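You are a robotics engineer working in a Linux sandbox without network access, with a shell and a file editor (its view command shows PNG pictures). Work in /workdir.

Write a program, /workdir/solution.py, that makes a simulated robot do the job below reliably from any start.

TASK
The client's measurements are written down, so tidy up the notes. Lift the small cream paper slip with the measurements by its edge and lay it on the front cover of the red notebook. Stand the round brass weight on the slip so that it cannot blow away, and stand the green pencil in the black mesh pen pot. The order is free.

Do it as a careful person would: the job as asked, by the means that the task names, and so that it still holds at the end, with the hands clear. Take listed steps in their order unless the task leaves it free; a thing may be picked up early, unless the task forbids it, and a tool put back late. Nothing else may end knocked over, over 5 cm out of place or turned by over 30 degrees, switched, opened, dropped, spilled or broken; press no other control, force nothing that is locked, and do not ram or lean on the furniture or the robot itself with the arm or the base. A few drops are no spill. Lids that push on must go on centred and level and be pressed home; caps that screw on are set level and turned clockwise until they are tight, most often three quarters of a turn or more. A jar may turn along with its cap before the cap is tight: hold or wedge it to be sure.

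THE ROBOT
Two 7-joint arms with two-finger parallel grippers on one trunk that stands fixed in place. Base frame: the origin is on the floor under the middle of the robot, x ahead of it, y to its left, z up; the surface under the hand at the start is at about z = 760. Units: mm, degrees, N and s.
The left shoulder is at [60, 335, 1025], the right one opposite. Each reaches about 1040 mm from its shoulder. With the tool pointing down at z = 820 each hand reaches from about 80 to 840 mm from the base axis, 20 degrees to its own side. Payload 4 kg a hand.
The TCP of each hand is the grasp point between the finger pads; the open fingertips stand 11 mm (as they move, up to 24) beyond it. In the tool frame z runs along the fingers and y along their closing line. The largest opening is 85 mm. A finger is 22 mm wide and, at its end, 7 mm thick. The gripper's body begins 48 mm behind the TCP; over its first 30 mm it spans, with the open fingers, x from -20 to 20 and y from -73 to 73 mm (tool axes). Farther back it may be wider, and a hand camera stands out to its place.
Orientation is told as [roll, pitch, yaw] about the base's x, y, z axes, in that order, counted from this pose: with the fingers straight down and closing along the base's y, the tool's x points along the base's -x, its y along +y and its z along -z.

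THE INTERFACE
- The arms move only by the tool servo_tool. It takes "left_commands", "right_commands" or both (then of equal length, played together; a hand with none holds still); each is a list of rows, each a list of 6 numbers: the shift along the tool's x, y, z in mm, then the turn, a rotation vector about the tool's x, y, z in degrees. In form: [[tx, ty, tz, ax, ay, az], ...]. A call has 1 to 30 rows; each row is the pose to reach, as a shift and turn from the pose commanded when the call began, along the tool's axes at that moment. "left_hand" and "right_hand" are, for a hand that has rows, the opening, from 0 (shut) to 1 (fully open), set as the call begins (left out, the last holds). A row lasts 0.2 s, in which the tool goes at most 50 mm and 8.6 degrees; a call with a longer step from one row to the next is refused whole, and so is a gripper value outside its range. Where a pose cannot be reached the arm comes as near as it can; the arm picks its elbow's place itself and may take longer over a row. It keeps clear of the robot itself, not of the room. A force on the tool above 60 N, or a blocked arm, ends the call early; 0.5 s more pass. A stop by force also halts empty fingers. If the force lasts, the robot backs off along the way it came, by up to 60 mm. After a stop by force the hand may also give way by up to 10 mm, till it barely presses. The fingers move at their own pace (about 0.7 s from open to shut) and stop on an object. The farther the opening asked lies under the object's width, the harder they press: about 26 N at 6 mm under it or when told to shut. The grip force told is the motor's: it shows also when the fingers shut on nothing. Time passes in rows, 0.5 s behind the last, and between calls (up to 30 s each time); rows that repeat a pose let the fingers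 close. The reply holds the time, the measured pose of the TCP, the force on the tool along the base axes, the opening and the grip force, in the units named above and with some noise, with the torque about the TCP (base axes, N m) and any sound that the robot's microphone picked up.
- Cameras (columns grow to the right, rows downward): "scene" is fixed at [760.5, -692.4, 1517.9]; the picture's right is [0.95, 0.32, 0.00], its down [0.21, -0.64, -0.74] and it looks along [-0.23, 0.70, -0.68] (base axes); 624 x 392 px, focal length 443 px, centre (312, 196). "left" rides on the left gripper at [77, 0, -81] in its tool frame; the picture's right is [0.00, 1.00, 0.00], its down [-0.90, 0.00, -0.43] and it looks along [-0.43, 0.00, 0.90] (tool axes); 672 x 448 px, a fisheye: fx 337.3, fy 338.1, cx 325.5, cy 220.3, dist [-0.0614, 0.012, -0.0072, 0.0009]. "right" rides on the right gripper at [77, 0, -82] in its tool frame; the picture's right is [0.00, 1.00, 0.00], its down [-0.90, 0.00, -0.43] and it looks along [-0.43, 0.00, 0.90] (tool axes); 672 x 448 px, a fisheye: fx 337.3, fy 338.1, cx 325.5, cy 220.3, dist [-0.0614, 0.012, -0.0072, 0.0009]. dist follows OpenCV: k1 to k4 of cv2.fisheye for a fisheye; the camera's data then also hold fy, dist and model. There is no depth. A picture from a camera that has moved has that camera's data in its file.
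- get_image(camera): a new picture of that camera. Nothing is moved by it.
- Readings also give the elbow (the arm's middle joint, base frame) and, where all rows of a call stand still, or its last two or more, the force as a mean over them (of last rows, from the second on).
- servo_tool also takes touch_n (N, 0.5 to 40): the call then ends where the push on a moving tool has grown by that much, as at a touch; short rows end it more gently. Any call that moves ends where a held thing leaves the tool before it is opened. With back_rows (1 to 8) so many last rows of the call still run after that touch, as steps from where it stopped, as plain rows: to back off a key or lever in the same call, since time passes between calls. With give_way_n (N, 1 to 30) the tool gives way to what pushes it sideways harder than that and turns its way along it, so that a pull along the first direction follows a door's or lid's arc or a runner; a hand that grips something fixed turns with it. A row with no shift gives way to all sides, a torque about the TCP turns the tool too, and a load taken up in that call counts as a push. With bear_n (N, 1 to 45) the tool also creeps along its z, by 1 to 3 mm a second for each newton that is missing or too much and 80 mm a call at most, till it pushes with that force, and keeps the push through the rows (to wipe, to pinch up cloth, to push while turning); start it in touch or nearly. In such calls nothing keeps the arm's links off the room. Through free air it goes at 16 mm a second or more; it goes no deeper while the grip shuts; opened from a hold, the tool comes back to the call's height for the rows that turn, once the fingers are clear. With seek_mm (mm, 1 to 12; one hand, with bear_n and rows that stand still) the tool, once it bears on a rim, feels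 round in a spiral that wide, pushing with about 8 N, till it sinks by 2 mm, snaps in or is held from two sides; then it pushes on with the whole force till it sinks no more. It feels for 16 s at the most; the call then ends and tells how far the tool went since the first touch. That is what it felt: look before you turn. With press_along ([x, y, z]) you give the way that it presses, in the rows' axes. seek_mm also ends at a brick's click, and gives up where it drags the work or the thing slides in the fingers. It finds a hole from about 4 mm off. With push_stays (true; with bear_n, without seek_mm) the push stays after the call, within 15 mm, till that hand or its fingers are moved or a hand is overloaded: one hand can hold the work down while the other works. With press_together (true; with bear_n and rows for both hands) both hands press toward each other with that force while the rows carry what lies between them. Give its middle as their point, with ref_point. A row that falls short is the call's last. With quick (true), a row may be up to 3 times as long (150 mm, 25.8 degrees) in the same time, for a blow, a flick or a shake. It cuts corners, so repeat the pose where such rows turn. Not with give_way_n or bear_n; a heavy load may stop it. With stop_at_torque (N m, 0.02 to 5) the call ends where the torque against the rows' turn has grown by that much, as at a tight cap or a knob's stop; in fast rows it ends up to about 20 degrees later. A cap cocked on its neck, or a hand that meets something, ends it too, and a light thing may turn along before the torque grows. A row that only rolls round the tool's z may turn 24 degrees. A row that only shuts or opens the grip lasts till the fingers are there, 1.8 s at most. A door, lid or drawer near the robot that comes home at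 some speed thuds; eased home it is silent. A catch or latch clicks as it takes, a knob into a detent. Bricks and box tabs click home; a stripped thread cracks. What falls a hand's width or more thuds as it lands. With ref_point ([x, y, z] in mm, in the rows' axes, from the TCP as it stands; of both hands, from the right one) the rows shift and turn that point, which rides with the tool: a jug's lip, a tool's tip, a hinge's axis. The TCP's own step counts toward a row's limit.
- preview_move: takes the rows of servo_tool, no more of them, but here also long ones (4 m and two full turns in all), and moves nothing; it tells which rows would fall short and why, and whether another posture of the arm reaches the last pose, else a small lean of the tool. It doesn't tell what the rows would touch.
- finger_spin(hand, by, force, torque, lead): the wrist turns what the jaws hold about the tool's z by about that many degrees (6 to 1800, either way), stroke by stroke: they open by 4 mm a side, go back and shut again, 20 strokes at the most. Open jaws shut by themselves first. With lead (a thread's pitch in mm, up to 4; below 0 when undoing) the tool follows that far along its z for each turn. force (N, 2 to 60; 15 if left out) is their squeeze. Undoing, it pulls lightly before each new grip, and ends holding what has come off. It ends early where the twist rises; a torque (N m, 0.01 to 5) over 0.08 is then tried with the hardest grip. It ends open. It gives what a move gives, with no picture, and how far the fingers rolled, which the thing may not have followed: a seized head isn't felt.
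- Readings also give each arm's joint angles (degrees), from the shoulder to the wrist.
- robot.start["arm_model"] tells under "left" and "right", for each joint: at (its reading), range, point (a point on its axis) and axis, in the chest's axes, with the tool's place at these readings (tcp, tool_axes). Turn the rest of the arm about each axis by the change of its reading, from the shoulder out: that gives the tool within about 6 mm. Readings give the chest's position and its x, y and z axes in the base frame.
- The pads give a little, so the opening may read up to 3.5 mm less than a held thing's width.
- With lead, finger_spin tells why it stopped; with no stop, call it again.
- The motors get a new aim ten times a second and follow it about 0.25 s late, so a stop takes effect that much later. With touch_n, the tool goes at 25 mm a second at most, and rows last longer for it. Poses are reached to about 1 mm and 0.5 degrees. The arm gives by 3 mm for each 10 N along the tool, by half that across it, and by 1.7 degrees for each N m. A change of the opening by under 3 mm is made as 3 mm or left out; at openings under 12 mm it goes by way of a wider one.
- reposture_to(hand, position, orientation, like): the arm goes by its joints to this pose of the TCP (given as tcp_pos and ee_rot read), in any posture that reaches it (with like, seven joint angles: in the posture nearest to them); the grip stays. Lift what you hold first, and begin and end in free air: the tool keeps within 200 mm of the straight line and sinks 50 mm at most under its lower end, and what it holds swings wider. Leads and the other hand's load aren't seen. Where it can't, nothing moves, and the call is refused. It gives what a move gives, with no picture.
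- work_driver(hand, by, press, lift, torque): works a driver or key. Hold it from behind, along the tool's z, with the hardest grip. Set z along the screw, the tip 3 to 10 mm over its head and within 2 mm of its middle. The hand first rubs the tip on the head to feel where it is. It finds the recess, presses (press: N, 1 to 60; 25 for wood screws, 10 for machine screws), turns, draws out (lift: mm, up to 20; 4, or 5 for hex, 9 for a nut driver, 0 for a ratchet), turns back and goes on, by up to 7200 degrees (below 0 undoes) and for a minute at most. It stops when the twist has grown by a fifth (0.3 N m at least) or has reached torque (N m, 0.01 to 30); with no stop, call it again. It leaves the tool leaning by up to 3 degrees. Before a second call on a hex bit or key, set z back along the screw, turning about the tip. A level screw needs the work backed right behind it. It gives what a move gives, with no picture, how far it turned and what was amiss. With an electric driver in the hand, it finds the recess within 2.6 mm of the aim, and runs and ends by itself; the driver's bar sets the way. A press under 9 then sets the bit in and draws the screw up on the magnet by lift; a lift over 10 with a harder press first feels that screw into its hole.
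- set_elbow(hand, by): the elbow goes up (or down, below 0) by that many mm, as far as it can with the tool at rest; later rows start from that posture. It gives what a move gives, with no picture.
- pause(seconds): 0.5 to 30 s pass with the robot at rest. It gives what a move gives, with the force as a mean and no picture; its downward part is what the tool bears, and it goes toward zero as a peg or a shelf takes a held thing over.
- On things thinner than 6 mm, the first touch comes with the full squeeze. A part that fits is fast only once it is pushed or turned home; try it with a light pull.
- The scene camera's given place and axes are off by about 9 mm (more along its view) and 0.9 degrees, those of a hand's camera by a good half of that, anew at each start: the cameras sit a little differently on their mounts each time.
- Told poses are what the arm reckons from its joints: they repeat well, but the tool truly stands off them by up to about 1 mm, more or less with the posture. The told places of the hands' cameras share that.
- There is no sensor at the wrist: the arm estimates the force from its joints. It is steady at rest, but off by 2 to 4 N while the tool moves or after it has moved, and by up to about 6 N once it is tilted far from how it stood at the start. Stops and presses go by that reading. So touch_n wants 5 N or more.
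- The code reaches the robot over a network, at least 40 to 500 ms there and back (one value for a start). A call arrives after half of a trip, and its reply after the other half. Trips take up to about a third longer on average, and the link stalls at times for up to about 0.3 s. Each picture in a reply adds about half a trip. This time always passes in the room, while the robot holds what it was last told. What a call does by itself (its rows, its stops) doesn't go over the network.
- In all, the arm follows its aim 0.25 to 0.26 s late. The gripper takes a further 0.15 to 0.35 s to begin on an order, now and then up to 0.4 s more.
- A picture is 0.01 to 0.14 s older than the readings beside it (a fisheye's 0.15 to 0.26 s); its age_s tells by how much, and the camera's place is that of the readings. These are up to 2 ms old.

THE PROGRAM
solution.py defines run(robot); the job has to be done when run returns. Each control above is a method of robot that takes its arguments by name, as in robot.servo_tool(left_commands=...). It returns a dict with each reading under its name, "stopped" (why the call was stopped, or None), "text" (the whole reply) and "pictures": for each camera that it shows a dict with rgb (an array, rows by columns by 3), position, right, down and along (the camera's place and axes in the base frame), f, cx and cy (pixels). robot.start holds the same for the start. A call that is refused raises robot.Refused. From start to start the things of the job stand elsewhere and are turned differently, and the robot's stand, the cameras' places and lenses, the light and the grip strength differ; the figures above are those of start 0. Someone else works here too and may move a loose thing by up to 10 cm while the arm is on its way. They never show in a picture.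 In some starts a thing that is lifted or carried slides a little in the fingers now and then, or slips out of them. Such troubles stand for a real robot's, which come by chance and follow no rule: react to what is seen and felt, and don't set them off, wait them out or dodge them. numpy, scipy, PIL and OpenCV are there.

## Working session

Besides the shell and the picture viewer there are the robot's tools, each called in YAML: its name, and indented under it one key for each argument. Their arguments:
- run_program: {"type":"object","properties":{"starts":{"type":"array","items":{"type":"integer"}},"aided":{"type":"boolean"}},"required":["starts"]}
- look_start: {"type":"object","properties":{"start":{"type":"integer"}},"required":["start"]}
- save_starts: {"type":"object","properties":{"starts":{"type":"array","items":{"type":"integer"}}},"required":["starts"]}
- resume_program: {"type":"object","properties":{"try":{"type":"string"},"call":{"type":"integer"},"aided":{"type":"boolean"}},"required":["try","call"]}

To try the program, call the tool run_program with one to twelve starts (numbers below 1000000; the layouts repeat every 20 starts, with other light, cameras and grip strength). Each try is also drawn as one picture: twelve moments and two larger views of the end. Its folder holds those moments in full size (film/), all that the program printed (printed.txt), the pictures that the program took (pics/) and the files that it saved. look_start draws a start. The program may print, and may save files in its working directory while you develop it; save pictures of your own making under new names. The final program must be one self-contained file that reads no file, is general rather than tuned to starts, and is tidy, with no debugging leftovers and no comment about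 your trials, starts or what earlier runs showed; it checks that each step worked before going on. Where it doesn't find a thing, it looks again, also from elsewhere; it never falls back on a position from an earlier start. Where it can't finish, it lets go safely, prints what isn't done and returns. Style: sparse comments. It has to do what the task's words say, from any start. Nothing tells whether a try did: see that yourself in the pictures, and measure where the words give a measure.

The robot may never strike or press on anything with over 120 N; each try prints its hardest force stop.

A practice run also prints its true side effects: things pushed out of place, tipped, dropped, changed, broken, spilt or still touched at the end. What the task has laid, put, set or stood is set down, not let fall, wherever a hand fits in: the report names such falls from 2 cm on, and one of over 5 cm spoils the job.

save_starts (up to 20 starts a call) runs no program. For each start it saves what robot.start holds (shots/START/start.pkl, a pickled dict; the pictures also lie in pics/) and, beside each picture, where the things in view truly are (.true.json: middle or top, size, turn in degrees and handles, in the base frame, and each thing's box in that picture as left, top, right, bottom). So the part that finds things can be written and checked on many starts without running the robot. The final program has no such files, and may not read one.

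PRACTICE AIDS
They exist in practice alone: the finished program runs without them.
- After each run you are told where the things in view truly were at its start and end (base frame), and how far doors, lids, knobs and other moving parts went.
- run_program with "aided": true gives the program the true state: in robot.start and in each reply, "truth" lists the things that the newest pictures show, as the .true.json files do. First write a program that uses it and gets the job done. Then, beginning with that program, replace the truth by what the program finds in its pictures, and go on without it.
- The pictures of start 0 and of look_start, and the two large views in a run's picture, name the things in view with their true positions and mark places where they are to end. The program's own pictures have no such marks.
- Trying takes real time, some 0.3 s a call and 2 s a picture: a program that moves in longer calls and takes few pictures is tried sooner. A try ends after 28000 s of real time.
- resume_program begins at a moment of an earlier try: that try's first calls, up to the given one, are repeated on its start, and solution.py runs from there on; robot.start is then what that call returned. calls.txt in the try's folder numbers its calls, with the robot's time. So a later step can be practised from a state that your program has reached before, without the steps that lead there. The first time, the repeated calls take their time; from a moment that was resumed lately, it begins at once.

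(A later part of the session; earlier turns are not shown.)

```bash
                via = hand.pose + (over - hand.pose) * np.repeat([moved, turned], 3)
                cost = 0.6 * askew + 12 * (askew > 11) + 0.04 * abs(heading + 110) + (50 - lean) + abs(moved - 0.5)
                plans.append(Plan(cost, [via, *rest], Spot(book.xy, heading + skew)))
        return plans

    def carry_slip(self, plans):
        hand = self.left
        plan = self.begin(hand, plans, "take the slip", opening=36)
        _, before, inside = plan.keys
        hand.move(before, opening=36, step=25)
        if hand.move(inside, step=5, touch_n=8):
            hand.move(before)
            raise Trouble("the fingers met something at the table's edge")
        hand.take("slip", 0.4, 6)
        way = unit(inside[3])
        hand.move(*(pose(inside[:2] + ahead * way, self.top + up, inside[3], lean, -90) for ahead, up, lean in
                    ((3, 25, inside[4]), (22, 75, 70), (55, 120, 58), (85, SLIP_HANG + 50, 50))), step=14, turn=4)
        self.desk.expect("slip", None)
        for _ in range(4):
            lay = self.choose(hand, self.lay_plans(plan.note), opening=14, ignore=["notebook"], onward=True)
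            if lay is None:
                raise Trouble("the slip can't be brought over the notebook")
            hand.move(*lay.keys[:2], step=22, turn=5)
            if not self.moved("notebook", "left", "scene", "right"):
                break
        _, _, trailing, near, down, away, clear = lay.keys
        hand.move(trailing, near, step=11)
        hand.touch_down(down)
        hand.load = None
        self.desk.expect("slip", lay.note)
        hand.move(*[raised(hand.pose, 7)] * 5, opening=13)
        hand.move(away, step=5)
        hand.move(clear)

    def straighten(self, slip, book):
        """Draws a slip that lies partly on the cover to the cover's middle."""
        points = lattice(np.arange(-56, 57, 4.0), np.arange(-36, 37, 4.0)).reshape(-1, 2)
        points = points[book.outside(BOOK, slip.world(points)) < -18]
        end = Spot(book.xy, slip.angle + wrap(book.angle - slip.angle, 180))
        self.draw([(0, sweep([slip, end], 6))], points[np.argmin(norm(points))])

    def slip_on_cover(self, margin):
        things = self.desk.things
        return things["notebook"].outside(BOOK, things["slip"].world(outline(SLIP, 50)[0])).max() < -margin

    def lay_slip(self):
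        view = self.locate(self.left, "slip", self.reach_of_look("slip"))
        slip = self.desk.things["slip"]
        if "notebook" not in self.in_view and self.desk.gap("notebook", slip.xy) < 40:
            self.locate(self.left, "notebook")
        book = self.desk.things["notebook"]
        weighted = "weight" in self.desk.things and self.desk.gap("slip", self.desk.things["weight"].xy) < 20
        if self.slip_on_cover(-3 if weighted else 4):
            return True
        if weighted:
            self.put_weight_aside()
        elif book.outside(BOOK, slip.world(outline(SLIP - 20, 8)[0])).min() < -22:
            self.straighten(slip, book)
        else:
            self.find_edge(view, slip.xy)
            plans = self.grip_plans(slip)
            if plans and self.choose(self.left, self.grip_plans(slip), opening=36):
                self.carry_slip(plans)
            else:
                self.slide_to_edge(slip)
        return False

    def reach_of_look(self, name):
        """A thing on the notebook is looked at from far enough to show the whole cover."""
        spot = self.desk.things.get(name)
        return KINDS["notebook"].distance if spot and self.desk.base(name, spot.xy) > TABLE_Z else 0

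    def find_edge(self, view, xy):
        if self.edge is not None:
            return
        for x in (xy[0], 520, 680):
            edge = find_table_edge(view, np.array([x, xy[1]]))
            if edge.score > 0.65:
                self.edge = edge
                return
            view = self.look(self.left, lift([x - 60, max(xy[1], 100) + 30], TABLE_Z), 440)
        raise Trouble("the table's edge can't be made out")

    # the weight

    def weight_plans(self, hand, goal):
        weight = self.desk.things["weight"].xy
        start_z, end_z = (self.top + self.desk.base("weight", xy) - TABLE_Z for xy in (weight, goal))
        radial = bearing(weight - hand.chain.shoulder[:2])
        grips = [(0, swing, 0) for swing in range(-180, 180, 30)]
        grips += list(product((10, 20, 28), (0, -30, 30), (0, 180)))
        plans = []
        for (lean, swing, spin), turn, height in product(grips, (0, -35, 35, -70, 70), (38, POT_H + 25)):
            grip = KNOB_GRIP_Z + 9 * np.sin(np.radians(lean))
            knob = np.array([0, 0, (grip - WEIGHT_H + 6) / np.cos(np.radians(lean))])
            keys = [holding(knob, lift(xy, z + WEIGHT_H - 6), radial + swing + turned, lean, spin)
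                    for xy, z, turned in ((weight, start_z + 85, 0), (weight, start_z, 0), (weight, self.top + height, 0),
                                          (goal, self.top + height, turn), (goal, end_z, turn), (goal, end_z + 90, turn))]
            plans.append(Plan(0.6 * lean + 0.05 * abs(turn) + 0.3 * (height - 38), keys))
        return plans

    def carry_weight(self, goal, follow=None):
        """Takes the weight by its knob to a place, or to the middle of the thing to follow."""
        how = {"opening": 55, "ignore": ["weight", "notebook", "pencil"], "load": [(0, 0, 5, WEIGHT_R)]}
        if "weight" not in self.desk.things:
            self.search("weight")
        for hand in self.nearest_hands(self.desk.things["weight"].xy):
            self.locate(hand, "weight")
            if self.choose(hand, self.weight_plans(hand, goal), **how):
                break
        plan = self.begin(hand, self.weight_plans(hand, goal), "carry the weight", **how)
        _, grip, up, over, down, clear = plan.keys
        hand.move(raised(grip, 28), opening=55, step=15)
        self.desk.expect("weight", self.desk.things["weight"])
        if hand.move(grip, step=5, touch_n=7) and hand.pose[2] > grip[2] + 4:
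            raise Trouble("the fingers met something above the weight")
        hand.take("weight", 12, 26)
        hand.move(up, step=8)
        self.desk.expect("weight", None)
        hand.move(over, step=20, turn=5)
        if follow and self.moved(follow, "scene", hand.name):
            shift = np.concatenate([self.desk.things[follow].xy - goal, np.zeros(4)])
            over, down, clear, goal = over + shift, down + shift, clear + shift, goal + shift[:2]
            hand.move(over, step=15)
        hand.move(raised(down, 16), step=10)
        hand.touch_down(down, beyond=16)
        hand.load = None
        self.desk.expect("weight", Spot(goal))
        hand.set_opening(45)
        hand.move(raised(hand.pose, 30), clear, step=15)

    def put_weight_aside(self):
        weight = self.desk.things["weight"].xy
        places = lattice(np.arange(420, 760, 20.0), np.arange(-200, 100, 20.0)).reshape(-1, 2)
        room = np.min([self.desk.gap(name, places) for name in self.desk.things if name != "weight"], 0)
        self.carry_weight(places[np.argmax(np.minimum(room, 130) - 0.1 * norm(places - weight))])

    def weigh_down(self):
        things = self.desk.things
        if "weight" not in things:
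            self.search("weight")
        if self.desk.gap("slip", things["weight"].xy) < 40:
            hand = self.right if self.left in self.parked and self.right not in self.parked else self.left
            self.locate(hand, "weight", KINDS["notebook"].distance)
            if "slip" not in self.in_view:
                self.locate(hand, "slip", KINDS["notebook"].distance)
            if not self.slip_on_cover(-3):
                return self.lay_slip() and False
            if self.desk.gap("slip", things["weight"].xy) < -WEIGHT_R:
                return True
        self.carry_weight(things["slip"].xy, follow="slip")
        return False

    # the pencil

    def pot_keys(self, foot, heading, lean, spin):
        """Over the pot, just above its floor, on its floor and drawn back, for a pencil's foot in the tool's axes."""
        pot = self.desk.things["pot"].xy
        keys = [holding(foot, lift(pot + ahead * unit(heading), self.top + up), heading, lean, spin)
                for ahead, up in ((6, POT_H + 24), (0, 24), (0, 4))]
        back = keys[-1] + np.concatenate([-55 * unit(heading), [20, 0, 0, 0]])
        return [*keys, back, back + np.concatenate([-30 * unit(heading), [90, 0, 0, 0]])]

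    def pencil_plans(self, hand):
        pencil, pot = self.desk.things["pencil"], self.desk.things["pot"]
        z = self.top + self.desk.base("pencil", pencil.xy) - TABLE_Z
        sight = bearing(pot.xy - self.other(hand).chain.shoulder[:2])
        plans = []
        for end, spin, heading, way, height in product((0, 180), (180, 0), range(-180, 180, 20), (0, 1), (45, 125)):
            start = pencil.angle + end
            turn = wrap(heading - start)
            turn -= way * np.sign(turn) * 360
            if abs(turn) > 230:
                continue
            grip = pose(pencil.xy + (PENCIL_GRIP - PENCIL_LEN / 2) * unit(start), z, start, 0, spin)
            foot = np.array([PENCIL_GRIP * np.cos(np.radians(spin)), 0, -PENCIL_R])
            keys = self.pot_keys(foot, start + turn, 90 - PENCIL_LEAN, spin)
            via = np.concatenate([(grip[:2] + keys[0][:2]) / 2, [z + height + 75, start + 0.7 * turn, 35, spin]])
            cost = (0.04 * abs(turn) + 45 * (end == 180) + 25 * (spin == 0) + 0.1 * (height - 45)
                    + 0.25 * abs(wrap(heading - sight - 90, 180)))
            plans.append(Plan(cost, [raised(grip, 85), raised(grip, 25), raised(grip, height), via, keys[0]], (grip, keys)))
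        return plans

    def watch_pot(self, hand, heading):
        """The free hand looks across the held pencil at the pot."""
        point = lift(self.desk.things["pot"].xy, TABLE_Z + POT_H + 45)
        across = wrap(heading + 90 - bearing(point - hand.chain.shoulder), 180)
        swings = [np.clip(across + by, -60, 60) for by in (0, -20, 20, -40, 40)]
        return self.look(hand, point, 400, leans=(42, 34, 52), swings=swings, spins=(90, 270))

    def carry_pencil(self):
        if "pencil" not in self.desk.things:
            self.search("pencil")
        hand = self.nearest_hands(self.desk.things["pencil"].xy, self.desk.things["pot"].xy)[0]
        watcher = self.other(hand)
        self.locate(hand, "pot")
        self.locate(hand, "pencil")
        plans = self.pencil_plans(hand)
        for spin in (0, 180):
            side = np.cos(np.radians(spin))
            load = [(side * x, 0, -PENCIL_R, 8) for x in np.linspace(PENCIL_GRIP - PENCIL_LEN, PENCIL_GRIP, 8)]
            group = [plan for plan in plans if plan.keys[0][5] == spin]
        plan = self.begin(hand, plans, "carry the pencil", opening=30, ignore=["pencil"], load=self.pencil_balls())
        grip, keys = plan.note
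        hand.move(raised(grip, 14), opening=30, step=15)
        self.desk.expect("pencil", self.desk.things["pencil"])
        hand.touch_down(raised(grip, -0.8))
        hand.move(raised(hand.pose, 1.3))
        hand.take("pencil", 2.5, 11)
        hand.move(plan.keys[2], step=10)
        self.desk.expect("pencil", None)
        hand.move(*plan.keys[3:], step=20, turn=5)
        heading, lean, spin = keys[0][3:]
        side = np.cos(np.radians(spin))
        foot = np.array([side * PENCIL_GRIP, 0, -PENCIL_R])
        view = self.watch_pot(watcher, heading)
        for _ in range(4):
            if "pot" not in self.desk.notice(view, close="pot"):
                self.desk.notice(self.picture("scene"))
            seen = find_held_pencil(view, hand.tip, hand.axes, side)
            foot = foot if seen is None else seen
            slant = np.degrees(np.arctan2(foot[2] + PENCIL_R, abs(foot[0])))
            keys = self.pot_keys(foot, heading, np.clip(90 - PENCIL_LEAN - slant, 50, 92), spin)
            off = norm(keys[0][:3] - hand.tip) + abs(keys[0][4] - hand.pose[4])
            hand.move(keys[0], step=15, turn=4)
            if off < 12:
                break
            view = self.picture(watcher.name)
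        _, near, down, back, clear = keys
        hand.move(near, step=12)
        if self.moved("pot", watcher.name):
            raise Trouble("the pot has moved")
        hand.touch_down(down, beyond=7)
        hand.load, self.pencil_put = None, True
        hand.set_opening(30)
        hand.move(back, step=10)
        hand.move(clear)

    @staticmethod
    def pencil_balls():
        return [(x, 0, -PENCIL_R, 8) for x in np.linspace(-PENCIL_GRIP, PENCIL_LEN - PENCIL_GRIP, 8)]

    def stand_pencil(self):
        if self.pencil_put:
            views = []
            for camera in Desk.CAMERAS[:2]:
                views.append(self.picture(camera))
            views.append(self.picture("scene"))
            self.desk.notice(views[-1])
            if pencil_stands_in(self.desk.things["pot"], views):
                return True
            hand = self.nearest_hands(self.desk.things["pot"].xy)[0]
            views = [self.locate(hand, "pot", 330, leans=(25, 35), swings=swings) for swings in ((-50, -30), (50, 30))]
            if pencil_stands_in(self.desk.things["pot"], views):
                return True
            self.pencil_put = False
        self.carry_pencil()
        return False

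    # keeping at it

    def let_go(self):
        """Puts back whatever is still held, opens the fingers and lifts the hands."""
        for hand in (self.left, self.right):
            held, trail = hand.load if hand.holds() else None, hand.trail
            lost, hand.load = hand.load, None
            if lost:
                self.desk.expect(lost[0], None)
            if held and trail:
                hand.move(*trail[::-1], step=25, turn=7)
            if hand.width < 30 and (lost or hand.pose[4] > 60):
                hand.set_opening(36)
            if hand.pose[2] < TABLE_Z + 100:
                if hand.pose[4] > 60:
                    hand.move(hand.pose - np.concatenate([50 * unit(hand.pose[3]), np.zeros(4)]), step=10)
                elif hand.width > 1:
                    hand.set_opening(max(hand.width, 45))
                hand.move(raised(hand.pose, TABLE_Z + 130 - hand.pose[2]), step=15)

    def keep_at(self, step, tries):
        """Repeats a step, which acts once and tells whether it found its part done."""
        for _ in range(tries):
            try:
                if step():
                    return True
            except (Trouble, self.robot.Refused) as trouble:
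                print(f"trying again: {trouble}")
                self.safely(self.let_go)
        return False

    def safely(self, action, *args):
        try:
            action(*args)
        except (Trouble, self.robot.Refused) as trouble:
            print(f"left out: {trouble}")


def sweep(places, count):
    """That many places on each leg of a course."""
    return [Spot(a.xy + part * (b.xy - a.xy), a.angle + part * (b.angle - a.angle))
            for a, b in zip(places[:-1], places[1:]) for part in np.arange(1, count + 1) / count]


def run(robot):
    job = Job(robot)
    job.keep_at(job.survey, 2)
    job.keep_at(lambda: job.calibrate(job.right, "pencil"), 1)
    job.keep_at(lambda: job.calibrate(job.left, "notebook"), 1)
    laid = job.keep_at(job.lay_slip, 14)
    weighted = laid and job.keep_at(job.weigh_down, 7)
    stood = job.keep_at(job.stand_pencil, 7)
    for hand in (job.left, job.right):
        job.safely(job.park, hand)
    undone = [what for what, done in (("the slip isn't on the notebook", laid), ("the weight isn't on the slip", weighted),
                                      ("the pencil isn't in the pot", stood)) if not done]
    print("not done: " + "; ".join(undone) if undone else "done")
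E
cat > src/z_debug.py <<'E'


# ---- development logging
import time as _time
_NAMES={'notebook':'notebook','slip':'measurement slip','weight':'pattern weight','pot':'pen pot','pencil':'pencil'}
_T={}
class _Spy:
    def __init__(s,r): s.r=r; s.start=r.start; s.Refused=r.Refused; s.n=0; s.t=0; s.keep(r.start)
    def keep(s,o):
        for t in o.get('truth',[]) or []: _T[t['name']]=t
    def __getattr__(s,k):
        f=getattr(s.r,k)
        def g(**a):
            s.n+=1
            try: o=f(**a)
            except s.Refused as e:
                print(f'  [{s.n}] {k} REFUSED {e}'); raise
            s.keep(o)
            if k in('servo_tool','reposture_to'):
                h=a.get('hand') or ('left' if 'left_commands' in a else 'right')
                extra=[l for l in o['text'].split('\n') if not l.startswith(('left_','right_','chest','t:','left joints','right joints'))]
                opt={x:(round(y,2) if isinstance(y,float) else y) for x,y in a.items() if x in('touch_n','bear_n','left_hand','right_hand')}
                print(f"  [{s.n}] t={o['t']} {k[:5]} {h} {len(a.get(h+'_commands',[]))} {opt} p={o[h+'_tcp_pos']} w={o[h+'_gripper_width']} fz={o[h+'_ft_force'][2]} q={np.round(o[h+'_joint angles']).astype(int).tolist()}"+(f" like={np.round(a['like']).astype(int).tolist()}" if 'like' in a else ''),[e[:130] for e in extra] or '')
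            elif k=='get_image': print(f"  [{s.n}] picture {a['camera']}")
            return o
        return g
_notice=Desk.notice
def _n(self,view,*a,**k):
    seen=_notice(self,view,*a,**k); out=[]
    for n in seen:
        s=self.things[n]; t=_T.get(_NAMES[n])
        out.append(f"{n} {s.xy.round(1).tolist()} {s.angle:.0f} s={s.score:.2f}"+(f" err={(s.xy-t['centre'][:2]).round(1).tolist()}" if t else ''))
    print('    saw',view.camera,'; '.join(out)); return seen
Desk.notice=_n
_choose=Job.choose
def _c(self,hand,plans,**k):
    t=_time.process_time(); p=_choose(self,hand,plans,**k)
    print(f'    choose {hand.name} n={len(plans)} {_time.process_time()-t:.1f}s',p and (round(p.cost,1),np.round(p.keys[0]).tolist(),np.round(p.keys[-1]).tolist())); return p
Job.choose=_c
def _wrap(cls,name):
    f=getattr(cls,name)
    def g(self,*a,**k):
        print('>>',name); r=f(self,*a,**k)
        if r is True or r is False: print('<<',name,r)
        return r
    setattr(cls,name,g)
for _m in ['lay_slip','slide_to_edge','carry_slip','straighten','carry_weight','weigh_down','stand_pencil','carry_pencil','let_go','search','put_weight_aside']: _wrap(Job,_m)
def _wrapf(name):
    f=globals()[name]
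    def g(*a,**k):
        r=f(*a,**k); print('    ',name,r); return r
    globals()[name]=g
for _m in ['find_held_pencil','find_table_edge','pencil_stands_in']: _wrapf(_m)
_run=run
def run(robot):
    _run(_Spy(robot))
E
cat > build.sh <<'E'
#!/bin/bash
cd /workdir
if [ "$1" = final ]; then cat src/a_head.py src/b_vision.py src/c_motion.py src/d_job.py > solution.py
else cat src/a_head.py src/b_vision.py src/c_motion.py src/d_job.py src/z_debug.py > solution.py; fi
python3 -c "import ast;ast.parse(open('solution.py').read())"
E
chmod +x build.sh; ./build.sh; wc solution.py
```

```text
 1358  7555 66006 solution.py
```

```bash
cd /workdir && ls && cat build.sh && wc -l src/* && cat src/a_head.py src/b_vision.py
```

```text
build.sh
e1.py
e2.py
e3.py
e4.py
ev0.py
geo.py
kin0.py
lib0.py
libk.py
montage.py
pics
runs
shots
solution.py
src
start0
t_ik.py
tmp
tri.py
#!/bin/bash
cd /workdir
if [ "$1" = final ]; then cat src/a_head.py src/b_vision.py src/c_motion.py src/d_job.py > solution.py
else cat src/a_head.py src/b_vision.py src/c_motion.py src/d_job.py src/z_debug.py > solution.py; fi
python3 -c "import ast;ast.parse(open('solution.py').read())"
   86 src/a_head.py
  362 src/b_vision.py
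  235 src/c_motion.py
  619 src/d_job.py
   56 src/z_debug.py
 1358 total
"""Lay the measurement slip on the notebook, weigh it down and stand the pencil in the pot.

The slip is drawn over the table's edge with the shut fingertips and taken there by its faces.
Every step looks first, acts once and looks again, until the pictures show it done.
"""
from dataclasses import dataclass
from itertools import product

import cv2
import numpy as np
from scipy import ndimage
from scipy.optimize import least_squares
from scipy.spatial.transform import Rotation

# Millimetres and degrees; rectangles are given as half length and half width.
TABLE_Z = 760.0
WORK_AREA = (np.array([150.0, -520.0]), np.array([960.0, 480.0]))
SLIP = np.array([74.0, 53.0])
BOOK, COVER_H = np.array([105.0, 75.0]), 13.0
WEIGHT_R, DISC_H, WEIGHT_H = 27.0, 11.0, 34.0
POT_R, POT_H = 39.0, 97.0
PENCIL_LEN, PENCIL_PAINT, PENCIL_R = 172.0, 152.0, 3.5


class Trouble(Exception):
    """A step didn't go as planned."""


def unit(deg):
    a = np.radians(deg)
    return np.stack([np.cos(a), np.sin(a)], -1)


def bearing(v):
    return float(np.degrees(np.arctan2(v[1], v[0])))


def wrap(deg, period=360.0):
    return (deg + period / 2) % period - period / 2


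def norm(v):
    return np.linalg.norm(v, axis=-1)


def lift(xy, z):
    xy = np.asarray(xy, float)
    return np.concatenate([xy, np.broadcast_to(z, xy.shape[:-1])[..., None]], -1)


def lattice(*ranges):
    return np.stack(np.meshgrid(*ranges, indexing="ij"), -1)


@dataclass
class Spot:
    """Where a thing lies: its middle, the direction of its length and how sure that is."""
    xy: np.ndarray
    angle: float = 0.0
    score: float = 0.0

    def world(self, local):
        local = np.asarray(local, float)
        return self.xy + local[..., :1] * unit(self.angle) + local[..., 1:] * unit(self.angle + 90)

    def local(self, xy):
        d = np.asarray(xy, float) - self.xy
        return np.stack([d @ unit(self.angle), d @ unit(self.angle + 90)], -1)

    def outside(self, half, xy):
        """Signed distance of points from a rectangle lying here, negative inside."""
        d = np.abs(self.local(xy)) - half
        return norm(np.maximum(d, 0)) + np.minimum(d.max(-1), 0)


def outline(half, step):
    """Points round a rectangle and their outward normals."""
    points, normals = [], []
    for axis, sign in product((0, 1), (1, -1)):
        run = half[1 - axis]
        side = np.zeros((int(2 * run / step) + 1, 2))
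        side[:, axis], side[:, 1 - axis] = sign * half[axis], np.linspace(-run, run, len(side))
        points.append(side)
        normals.append(np.tile(sign * np.eye(2)[axis], (len(side), 1)))
    return np.vstack(points), np.vstack(normals)


# ---------------------------------------------------------------- seeing

def mounted(position, axes, error):
    """A camera's true place and axes from the told ones and the error of its mount."""
    turn = Rotation.from_rotvec(error[..., 3:], degrees=True).as_matrix()
    return position + (axes @ error[..., :3, None])[..., 0], axes @ turn


class View:
    """One picture as logarithmic colour maps, sampled at places in the room; hidden places read NaN."""

    def __init__(self, camera, picture, mount_error, fingers_open):
        self.camera, self.lens = camera, picture
        self.told = (np.array(picture["position"], float),
                     np.array([picture[k] for k in ("right", "down", "along")], float).T)
        self.position, self.axes = mounted(*self.told, mount_error)
        rgb = cv2.GaussianBlur(np.asarray(picture["rgb"], np.float32), (0, 0), 0.7)
        if camera != "scene":
            rgb[self.hidden(rgb.shape, fingers_open)] = np.nan
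        r, g, b = np.log(rgb + 12).transpose(2, 0, 1)
        self.maps = {"red": r - g - 0.5 * np.maximum(g - b, 0), "pale": (g + b) / 2,
                     "brass": g - b + 0.15 * g, "green": g - np.maximum(r, b - 0.1),
                     "warm": r - g, "light": r}

    def hidden(self, shape, fingers_open):
        v, u = np.mgrid[:shape[0], :shape[1]]
        du, dv = np.abs(u - self.lens["cx"]), v - self.lens["cy"]
        fingers = (dv > 15) & ((du > 85) | (dv > 165)) if fingers_open else dv > 2
        return fingers | (np.hypot(du, dv) > 325)

    def sample(self, name, points):
        x, y, z = np.moveaxis((points - self.position) @ self.axes, -1, 0)
        lens = self.lens
        if lens.get("model") == "fisheye":
            r = np.hypot(x, y) + 1e-9
            t = np.minimum(np.arctan2(r, z), 1.3)
            scale = t * np.polyval([*lens["dist"][::-1], 1.0], t * t) / r
        else:
            scale = 1 / np.maximum(z, 1e-3)
        pixels = [lens["cy"] + lens.get("fy", lens["f"]) * y * scale, lens["cx"] + lens["f"] * x * scale]
        return ndimage.map_coordinates(self.maps[name], pixels, order=1, cval=np.nan)

    def from_above(self, name, z, area, res):
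        """The map on the level z as an image whose first index runs along x and second along y."""
        return self.sample(name, lift(lattice(*(np.arange(lo, hi, res) for lo, hi in zip(*area))), z))


def known(values):
    return np.nan_to_num(values).astype(np.float32)


def correlate(image, kernel):
    return cv2.filter2D(image, -1, kernel.astype(np.float32), borderType=cv2.BORDER_CONSTANT)


def peak(score, area, res):
    index = np.unravel_index(np.argmax(score), score.shape)
    return Spot(area[0] + res * np.array(index), 0.0, float(score[index]))


def best_turned(image, area, res, step, rate):
    """The best place and angle of a shape; rate() scores it with its length along the first index."""
    size = int(np.hypot(*image.shape))
    middle = (np.array(image.shape) - 1) / 2
    best = Spot(area[0], 0.0, -1.0)
    for angle in np.arange(0, 180, step):
        turn = np.column_stack([unit(angle), unit(angle + 90)])
        start = middle - turn @ np.full(2, (size - 1) / 2)
        matrix = np.column_stack([turn[::-1, ::-1], start[::-1]])
        score = rate(cv2.warpAffine(image, matrix, (size, size), borderValue=np.nan,
                                    flags=cv2.INTER_LINEAR | cv2.WARP_INVERSE_MAP))
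        index = np.unravel_index(np.argmax(score), score.shape)
        if score[index] > best.score:
            best = Spot(area[0] + res * (start + turn @ index), float(angle), float(score[index]))
    return best


def edge_offsets(view, name, points, normals, reach):
    """How far out along each normal the map falls most steeply, and by how much."""
    steps = np.arange(-reach - 2, reach + 2.01, 0.5)
    profile = view.sample(name, points[:, None] + steps[:, None] * normals[:, None])
    fall = known(profile[:, :-8] - profile[:, 8:])
    weights = np.maximum(fall - 0.7 * fall.max(1, keepdims=True), 0) + 1e-9
    return weights @ steps[4:-4] / weights.sum(1), fall.max(1)


def fit_outline(view, name, rough, points, normals, z, contrast):
    """Moves an outline onto the picture's edges; the score is the share of it that lies on one."""
    spot = Spot(rough.xy.copy(), rough.angle)
    lever = points[:, 0] * normals[:, 1] - points[:, 1] * normals[:, 0]
    for reach in (8, 5, 4):
        out = spot.world(normals) - spot.xy
        offset, fall = edge_offsets(view, name, lift(spot.world(points), z), lift(out, 0), reach)
        terms = np.column_stack([out, np.radians(lever), np.ones(len(out))])
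        strength = np.clip(fall / contrast, 0, 1)
        miss = np.zeros(len(out))
        for _ in range(4):
            weighted = terms.T * strength ** 2 / (1 + (miss / 1.5) ** 2)
            fix = np.linalg.solve(weighted @ terms + np.diag([0.3, 0.3, 0.3, 3]), weighted @ offset)
            miss = offset - terms @ fix
        spot.xy += fix[:2]
        spot.angle += fix[2]
    spot.score = float(np.mean(strength * (np.abs(miss) < 3)))
    return spot


def find_rectangle(view, name, half, z, area, contrast, fill):
    res, gap = 3.0, 2
    length, width = (int(round(h / res)) for h in half)

    def rate(image):
        total = 0
        for axis, (far, run) in enumerate(((length, width), (width, length))):
            fall = known(np.roll(image, gap, axis) - np.roll(image, -gap, axis)) / contrast
            box = (2 * run - 3, 1) if axis == 0 else (1, 2 * run - 3)
            for sign in (1, -1):
                total = total + np.roll(cv2.blur(np.clip(sign * fall, -0.3, 1), box), -sign * far, axis)
        return total / 4 + 0.3 * cv2.blur(known(fill(image)), (2 * width - 3, 2 * length - 3))

    rough = best_turned(view.from_above(name, z, area, res), area, res, 4, rate)
    spot = fit_outline(view, name, rough, *outline(half, 4), z, contrast)
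    border = np.vstack([outline(half - inset, 4)[0] for inset in (6, 11)])
    filled = known(fill(view.sample(name, lift(spot.world(border), z)))).mean()
    spot.score = min(spot.score, 1.2 * float(filled))
    return spot


def find_book(view, area, z):
    return find_rectangle(view, "red", BOOK, z, area, 0.22, lambda red: np.clip((red - 0.3) / 0.25, 0, 1))


def find_slip(view, area, z):
    dark = np.nanpercentile(view.maps["pale"], 25)
    return find_rectangle(view, "pale", SLIP, z, area, 0.4, lambda pale: np.clip((pale - dark - 0.35) / 0.3, 0, 1))


def ring_kernel(inner, outer, res):
    n = int(outer / res) + 2
    x, y = np.mgrid[-n:n + 1, -n:n + 1] * res
    r = np.hypot(x, y)
    ring = np.clip((r - inner) / res + 0.5, 0, 1) * np.clip((outer - r) / res + 0.5, 0, 1)
    return ring / ring.sum(), np.arctan2(y, x)


def disc_score(image, radius, res, contrast):
    """How far round each place the map falls across a circle of that radius."""
    def moved(by):
        return cv2.warpAffine(image, np.float32([[1, 0, -by[1]], [0, 1, -by[0]]]), image.shape[::-1],
                              borderValue=np.nan)

    falls = [known(moved(way * (radius - 6) / res) - moved(way * (radius + 6) / res))
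             for way in unit(np.arange(0, 360, 15))]
    return np.clip(np.array(falls) / contrast, -0.5, 1).mean(0)


def find_weight(view, area, z):
    res = 2.0
    image = view.from_above("brass", z, area, res)
    yellow = known(np.clip((image - np.nanmedian(view.maps["brass"]) - 0.25) / 0.3, 0, 1))
    filled = correlate(yellow, ring_kernel(-res, WEIGHT_R - 3, res)[0])
    rough = peak(np.minimum(disc_score(image, WEIGHT_R, res, 0.35), 2 * filled), area, res)
    normals = unit(np.arange(0, 360, 6))
    spot = fit_outline(view, "brass", rough, WEIGHT_R * normals, normals, z, 0.25)
    spot.score = (spot.score + 2 * rough.score) / 3
    return spot


def find_pot(view, area, z):
    """The pot shows as a thin rim on the level z over a dull round floor."""
    res, floor_z = 1.5, z - POT_H + 3
    ring, phase = ring_kernel(POT_R - 2.5, POT_R + 2.5, res)
    xx = yy = xy = 0
    for name, gain in (("light", 1.0), ("warm", 2.0)):
        image = cv2.GaussianBlur(view.from_above(name, z, area, res), (0, 0), 0.8)
        gx, gy = (gain * known(g) for g in np.gradient(image))
        xx, yy, xy = xx + gx * gx, yy + gy * gy, xy + gx * gy
    xx, yy, xy = (cv2.GaussianBlur(t, (0, 0), 1.0) for t in (xx, yy, xy))
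    energy = xx + yy + 0.025 ** 2
    rim = (correlate((xx - yy) / energy, ring * np.cos(2 * phase))
           + correlate(2 * xy / energy, ring * np.sin(2 * phase)))
    dull = -view.from_above("warm", floor_z, area, res) - 0.3 * view.from_above("light", floor_z, area, res)
    floor = disc_score(cv2.GaussianBlur(dull, (0, 0), 1.0), POT_R - 1, res, 0.15)
    floor = cv2.dilate(floor, np.ones((5, 5)))
    return peak(np.sqrt(np.maximum(rim, 0) * np.maximum(floor, 0)), area, res)


def longest_run(flags):
    labels, count = ndimage.label(ndimage.binary_closing(flags, np.ones(7)))
    return labels == 1 + np.bincount(labels)[1:].argmax() if count else flags & False


def find_pencil(view, area, z):
    """The pencil lying flat; its angle points to the sharpened end."""
    res = 2.0

    def rate(image):
        beside = np.maximum(np.roll(image, 5, 1), np.roll(image, -5, 1))
        ridge = np.minimum((image - beside) / 0.3, (image + 0.1) / 0.2)
        return cv2.blur(np.clip(known(ridge), 0, 1), (1, int(PENCIL_PAINT / res)))

    rough = best_turned(view.from_above("green", z, area, res), area, res, 2, rate)
    along, across = np.arange(-130.0, 131), np.arange(-10, 10.1, 0.5)
    green = view.sample("green", lift(rough.world(lattice(along, across)), z))
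    paint = known(green - np.maximum(green[:, :1], green[:, -1:]))
    height = paint.max(1)
    run = longest_run((height > 0.45 * np.median(height[np.abs(along) < 60])) & (known(green).max(1) > 0))
    if abs(run.sum() - PENCIL_PAINT) > 15:
        return Spot(rough.xy, rough.angle, 0.5 * rough.score)
    weights = np.maximum(paint[run] - 0.5 * height[run, None], 0) + 1e-9
    slope, offset = np.polyfit(along[run], weights @ across / weights.sum(1), 1)
    middle = along[run].mean()
    spot = Spot(rough.world([middle, offset + slope * middle]), rough.angle + np.degrees(slope), rough.score)
    cone = lattice(run.sum() / 2 + np.arange(2.0, 11), [0.0])
    ahead, behind = (known(view.sample("light", lift(spot.world(end * cone), z))).mean() for end in (1, -1))
    spot.angle += 0 if ahead > behind else 180
    spot.xy = spot.world([(PENCIL_LEN - PENCIL_PAINT) / 2, 0])
    return spot


def find_held_pencil(view, tip, axes, side):
    """The far end of the pencil that stands out of the fingers along side * x, in the tool's axes."""
    reach = np.arange(18.0, 190)
    slant, depth = lattice(np.arange(-60, 60.1, 1), np.arange(-18, 6.1, 2)).reshape(-1, 2).T
    way = np.column_stack([side * unit(slant)[:, 0], 0 * slant, unit(slant)[:, 1]])
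    line = reach[:, None] * way[:, None] + depth[:, None, None] * np.array([0, 0, 1.0])
    green = np.clip(known(view.sample("green", tip + line @ axes.T)), 0, 0.5)
    best = np.argmax(green[:, reach < 120].mean(1))
    run = longest_run(green[best] > max(0.04, 0.35 * np.median(green[best, reach < 100])))
    return line[best][run][-1] if run.sum() > 60 else None


def pencil_stands_in(pot, views):
    """Whether two views agree on something green at nearly every level above the pot's rim."""
    across = np.arange(-70, 71, 2.0)
    room = lattice(pot.xy[0] + across, pot.xy[1] + across, TABLE_Z + POT_H + np.arange(6, 34, 3.0))
    votes = sum(ndimage.binary_dilation(known(view.sample("green", room)) > 0.05).astype(int) for view in views)
    return (votes >= 2).any((0, 1)).mean() > 0.7


def find_table_edge(view, xy):
    """The table's left edge beside xy: a point on it and its direction away from the robot."""
    along, across = np.arange(-260.0, 200, 5), np.arange(-20.0, 520)
    best = Spot(xy)
    for angle in np.arange(-8, 8.1, 0.5):
        frame = Spot(xy, angle)
        pale = view.sample("pale", lift(frame.world(lattice(along, across)), TABLE_Z))
        rise = pale[:, 4:] - pale[:, :-4]
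        score = np.tanh(known(rise) / 0.25).mean(0) / np.maximum(np.isfinite(rise).mean(0), 0.6)
        if score.max() > best.score:
            top = np.flatnonzero(score > 0.97 * score.max())
            top = top[np.abs(top - score.argmax()) < 5]
            best = Spot(frame.world([0, across[2 + top].mean()]), float(angle), float(score.max()))
    return best


@dataclass(frozen=True)
class Kind:
    find: object
    level: float  # height of the outline that is fitted
    sure: float  # score that counts in any view
    distance: float  # of a close look
    half: tuple  # footprint: a rectangle widened by a radius
    radius: float
    height: float


KINDS = {
    "notebook": Kind(find_book, COVER_H, 0.65, 350, tuple(BOOK), 3, COVER_H + 4),
    "slip": Kind(find_slip, 0, 0.75, 320, tuple(SLIP), 0, 0),
    "weight": Kind(find_weight, DISC_H / 2, 0.7, 270, (0, 0), WEIGHT_R, WEIGHT_H),
    "pot": Kind(find_pot, POT_H, 0.55, 260, (0, 0), POT_R + 2, POT_H + 1),
    "pencil": Kind(find_pencil, PENCIL_R, 0.75, 290, (PENCIL_LEN / 2, 0), PENCIL_R, 2 * PENCIL_R),
}


class Desk:
    """What is known of the things. Sightings of a thing at rest also calibrate the cameras' mounts."""
    CAMERAS = ("left", "right", "scene")
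    MOUNT_PLAY = np.repeat([[4.0, 0.5], [4.0, 0.5], [8.0, 0.8]], 3, axis=1)

    def __init__(self):
        self.things, self.source = {}, {}
        self.sightings = []
        self.mounts = np.zeros((3, 6))

    def view(self, camera, picture, fingers_open):
        return View(camera, picture, self.mounts[self.CAMERAS.index(camera)], fingers_open)

    def expect(self, name, spot):
        """The robot has moved a thing to about there, or taken it up (None)."""
        self.source.pop(name, None)
        self.things.pop(name, None)
        if spot is not None:
            self.things[name] = spot

    def base(self, name, xy):
        """The height of what a thing lying at xy rests on."""
        book = self.things.get("notebook")
        on_cover = name != "notebook" and book is not None and book.outside(BOOK, xy) < 0
        return TABLE_Z + COVER_H * on_cover

    def gap(self, name, xy):
        return self.things[name].outside(KINDS[name].half, xy) - KINDS[name].radius

    def notice(self, view, sought=(), close=None, tolerance=28.0):
        """Looks for the known things near their places and the sought ones anywhere; returns those seen."""
        seen = []
        for name, kind in KINDS.items():
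            old = self.things.get(name)
            if name in sought:
                area, z = WORK_AREA, TABLE_Z + kind.level
            elif old is not None:
                reach = norm(kind.half) + kind.radius + 125
                area, z = (old.xy - reach, old.xy + reach), self.base(name, old.xy) + kind.level
            else:
                continue
            spot = kind.find(view, area, z)
            if self.base(name, spot.xy) + kind.level != z:
                z = self.base(name, spot.xy) + kind.level
                spot = kind.find(view, (spot.xy - 130, spot.xy + 130), z)
            if spot.score >= kind.sure * (0.8 if name == close else 1):
                self.record(view, name, spot, z, name == close, tolerance)
                seen.append(name)
        if seen:
            self.calibrate()
        return seen

    def record(self, view, name, spot, z, trusted, tolerance):
        ray = lift(spot.xy, z) - view.position
        noise = (0.4 + 0.002 * norm(ray)) * (2 if name in ("pot", "pencil") else 1) / spot.score ** 2
        old = self.sightings[self.source[name]] if name in self.source else None
        at_rest = old is not None and norm(spot.xy - self.things[name].xy) < tolerance
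        if at_rest and name not in ("pot", "weight"):
            at_rest = abs(wrap(spot.angle - self.things[name].angle, 180)) < 6
        self.sightings.append({"camera": self.CAMERAS.index(view.camera), "position": view.told[0],
                               "axes": view.told[1], "ray": ray @ view.axes, "z": z, "noise": noise,
                               "rest": old["rest"] if at_rest else len(self.sightings)})
        if trusted or not at_rest or noise < 1.2 * old["noise"]:
            self.things[name], self.source[name] = spot, len(self.sightings) - 1

    def calibrate(self):
        s = {key: np.array([one[key] for one in self.sightings]) for key in self.sightings[0]}
        share = (s["rest"][:, None] == s["rest"]) / s["noise"] ** 2
        share /= share.sum(1, keepdims=True)

        def places(mounts):
            position, axes = mounted(s["position"], s["axes"], mounts[s["camera"]])
            ray = (axes @ s["ray"][..., None])[..., 0]
            return position[:, :2] + ray[:, :2] * ((s["z"] - position[:, 2]) / ray[:, 2])[:, None]

        def misfit(x):
            xy = places(x.reshape(3, 6) * self.MOUNT_PLAY)
            return np.concatenate([((xy - share @ xy) / s["noise"][:, None]).ravel(), x])

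        fit = least_squares(misfit, (self.mounts / self.MOUNT_PLAY).ravel(), loss="soft_l1", f_scale=2.0,
                            max_nfev=30)
        self.mounts = fit.x.reshape(3, 6) * self.MOUNT_PLAY
        xy = places(self.mounts)
        for name, index in self.source.items():
            self.things[name] = Spot(xy[index], self.things[name].angle, self.things[name].score)
```

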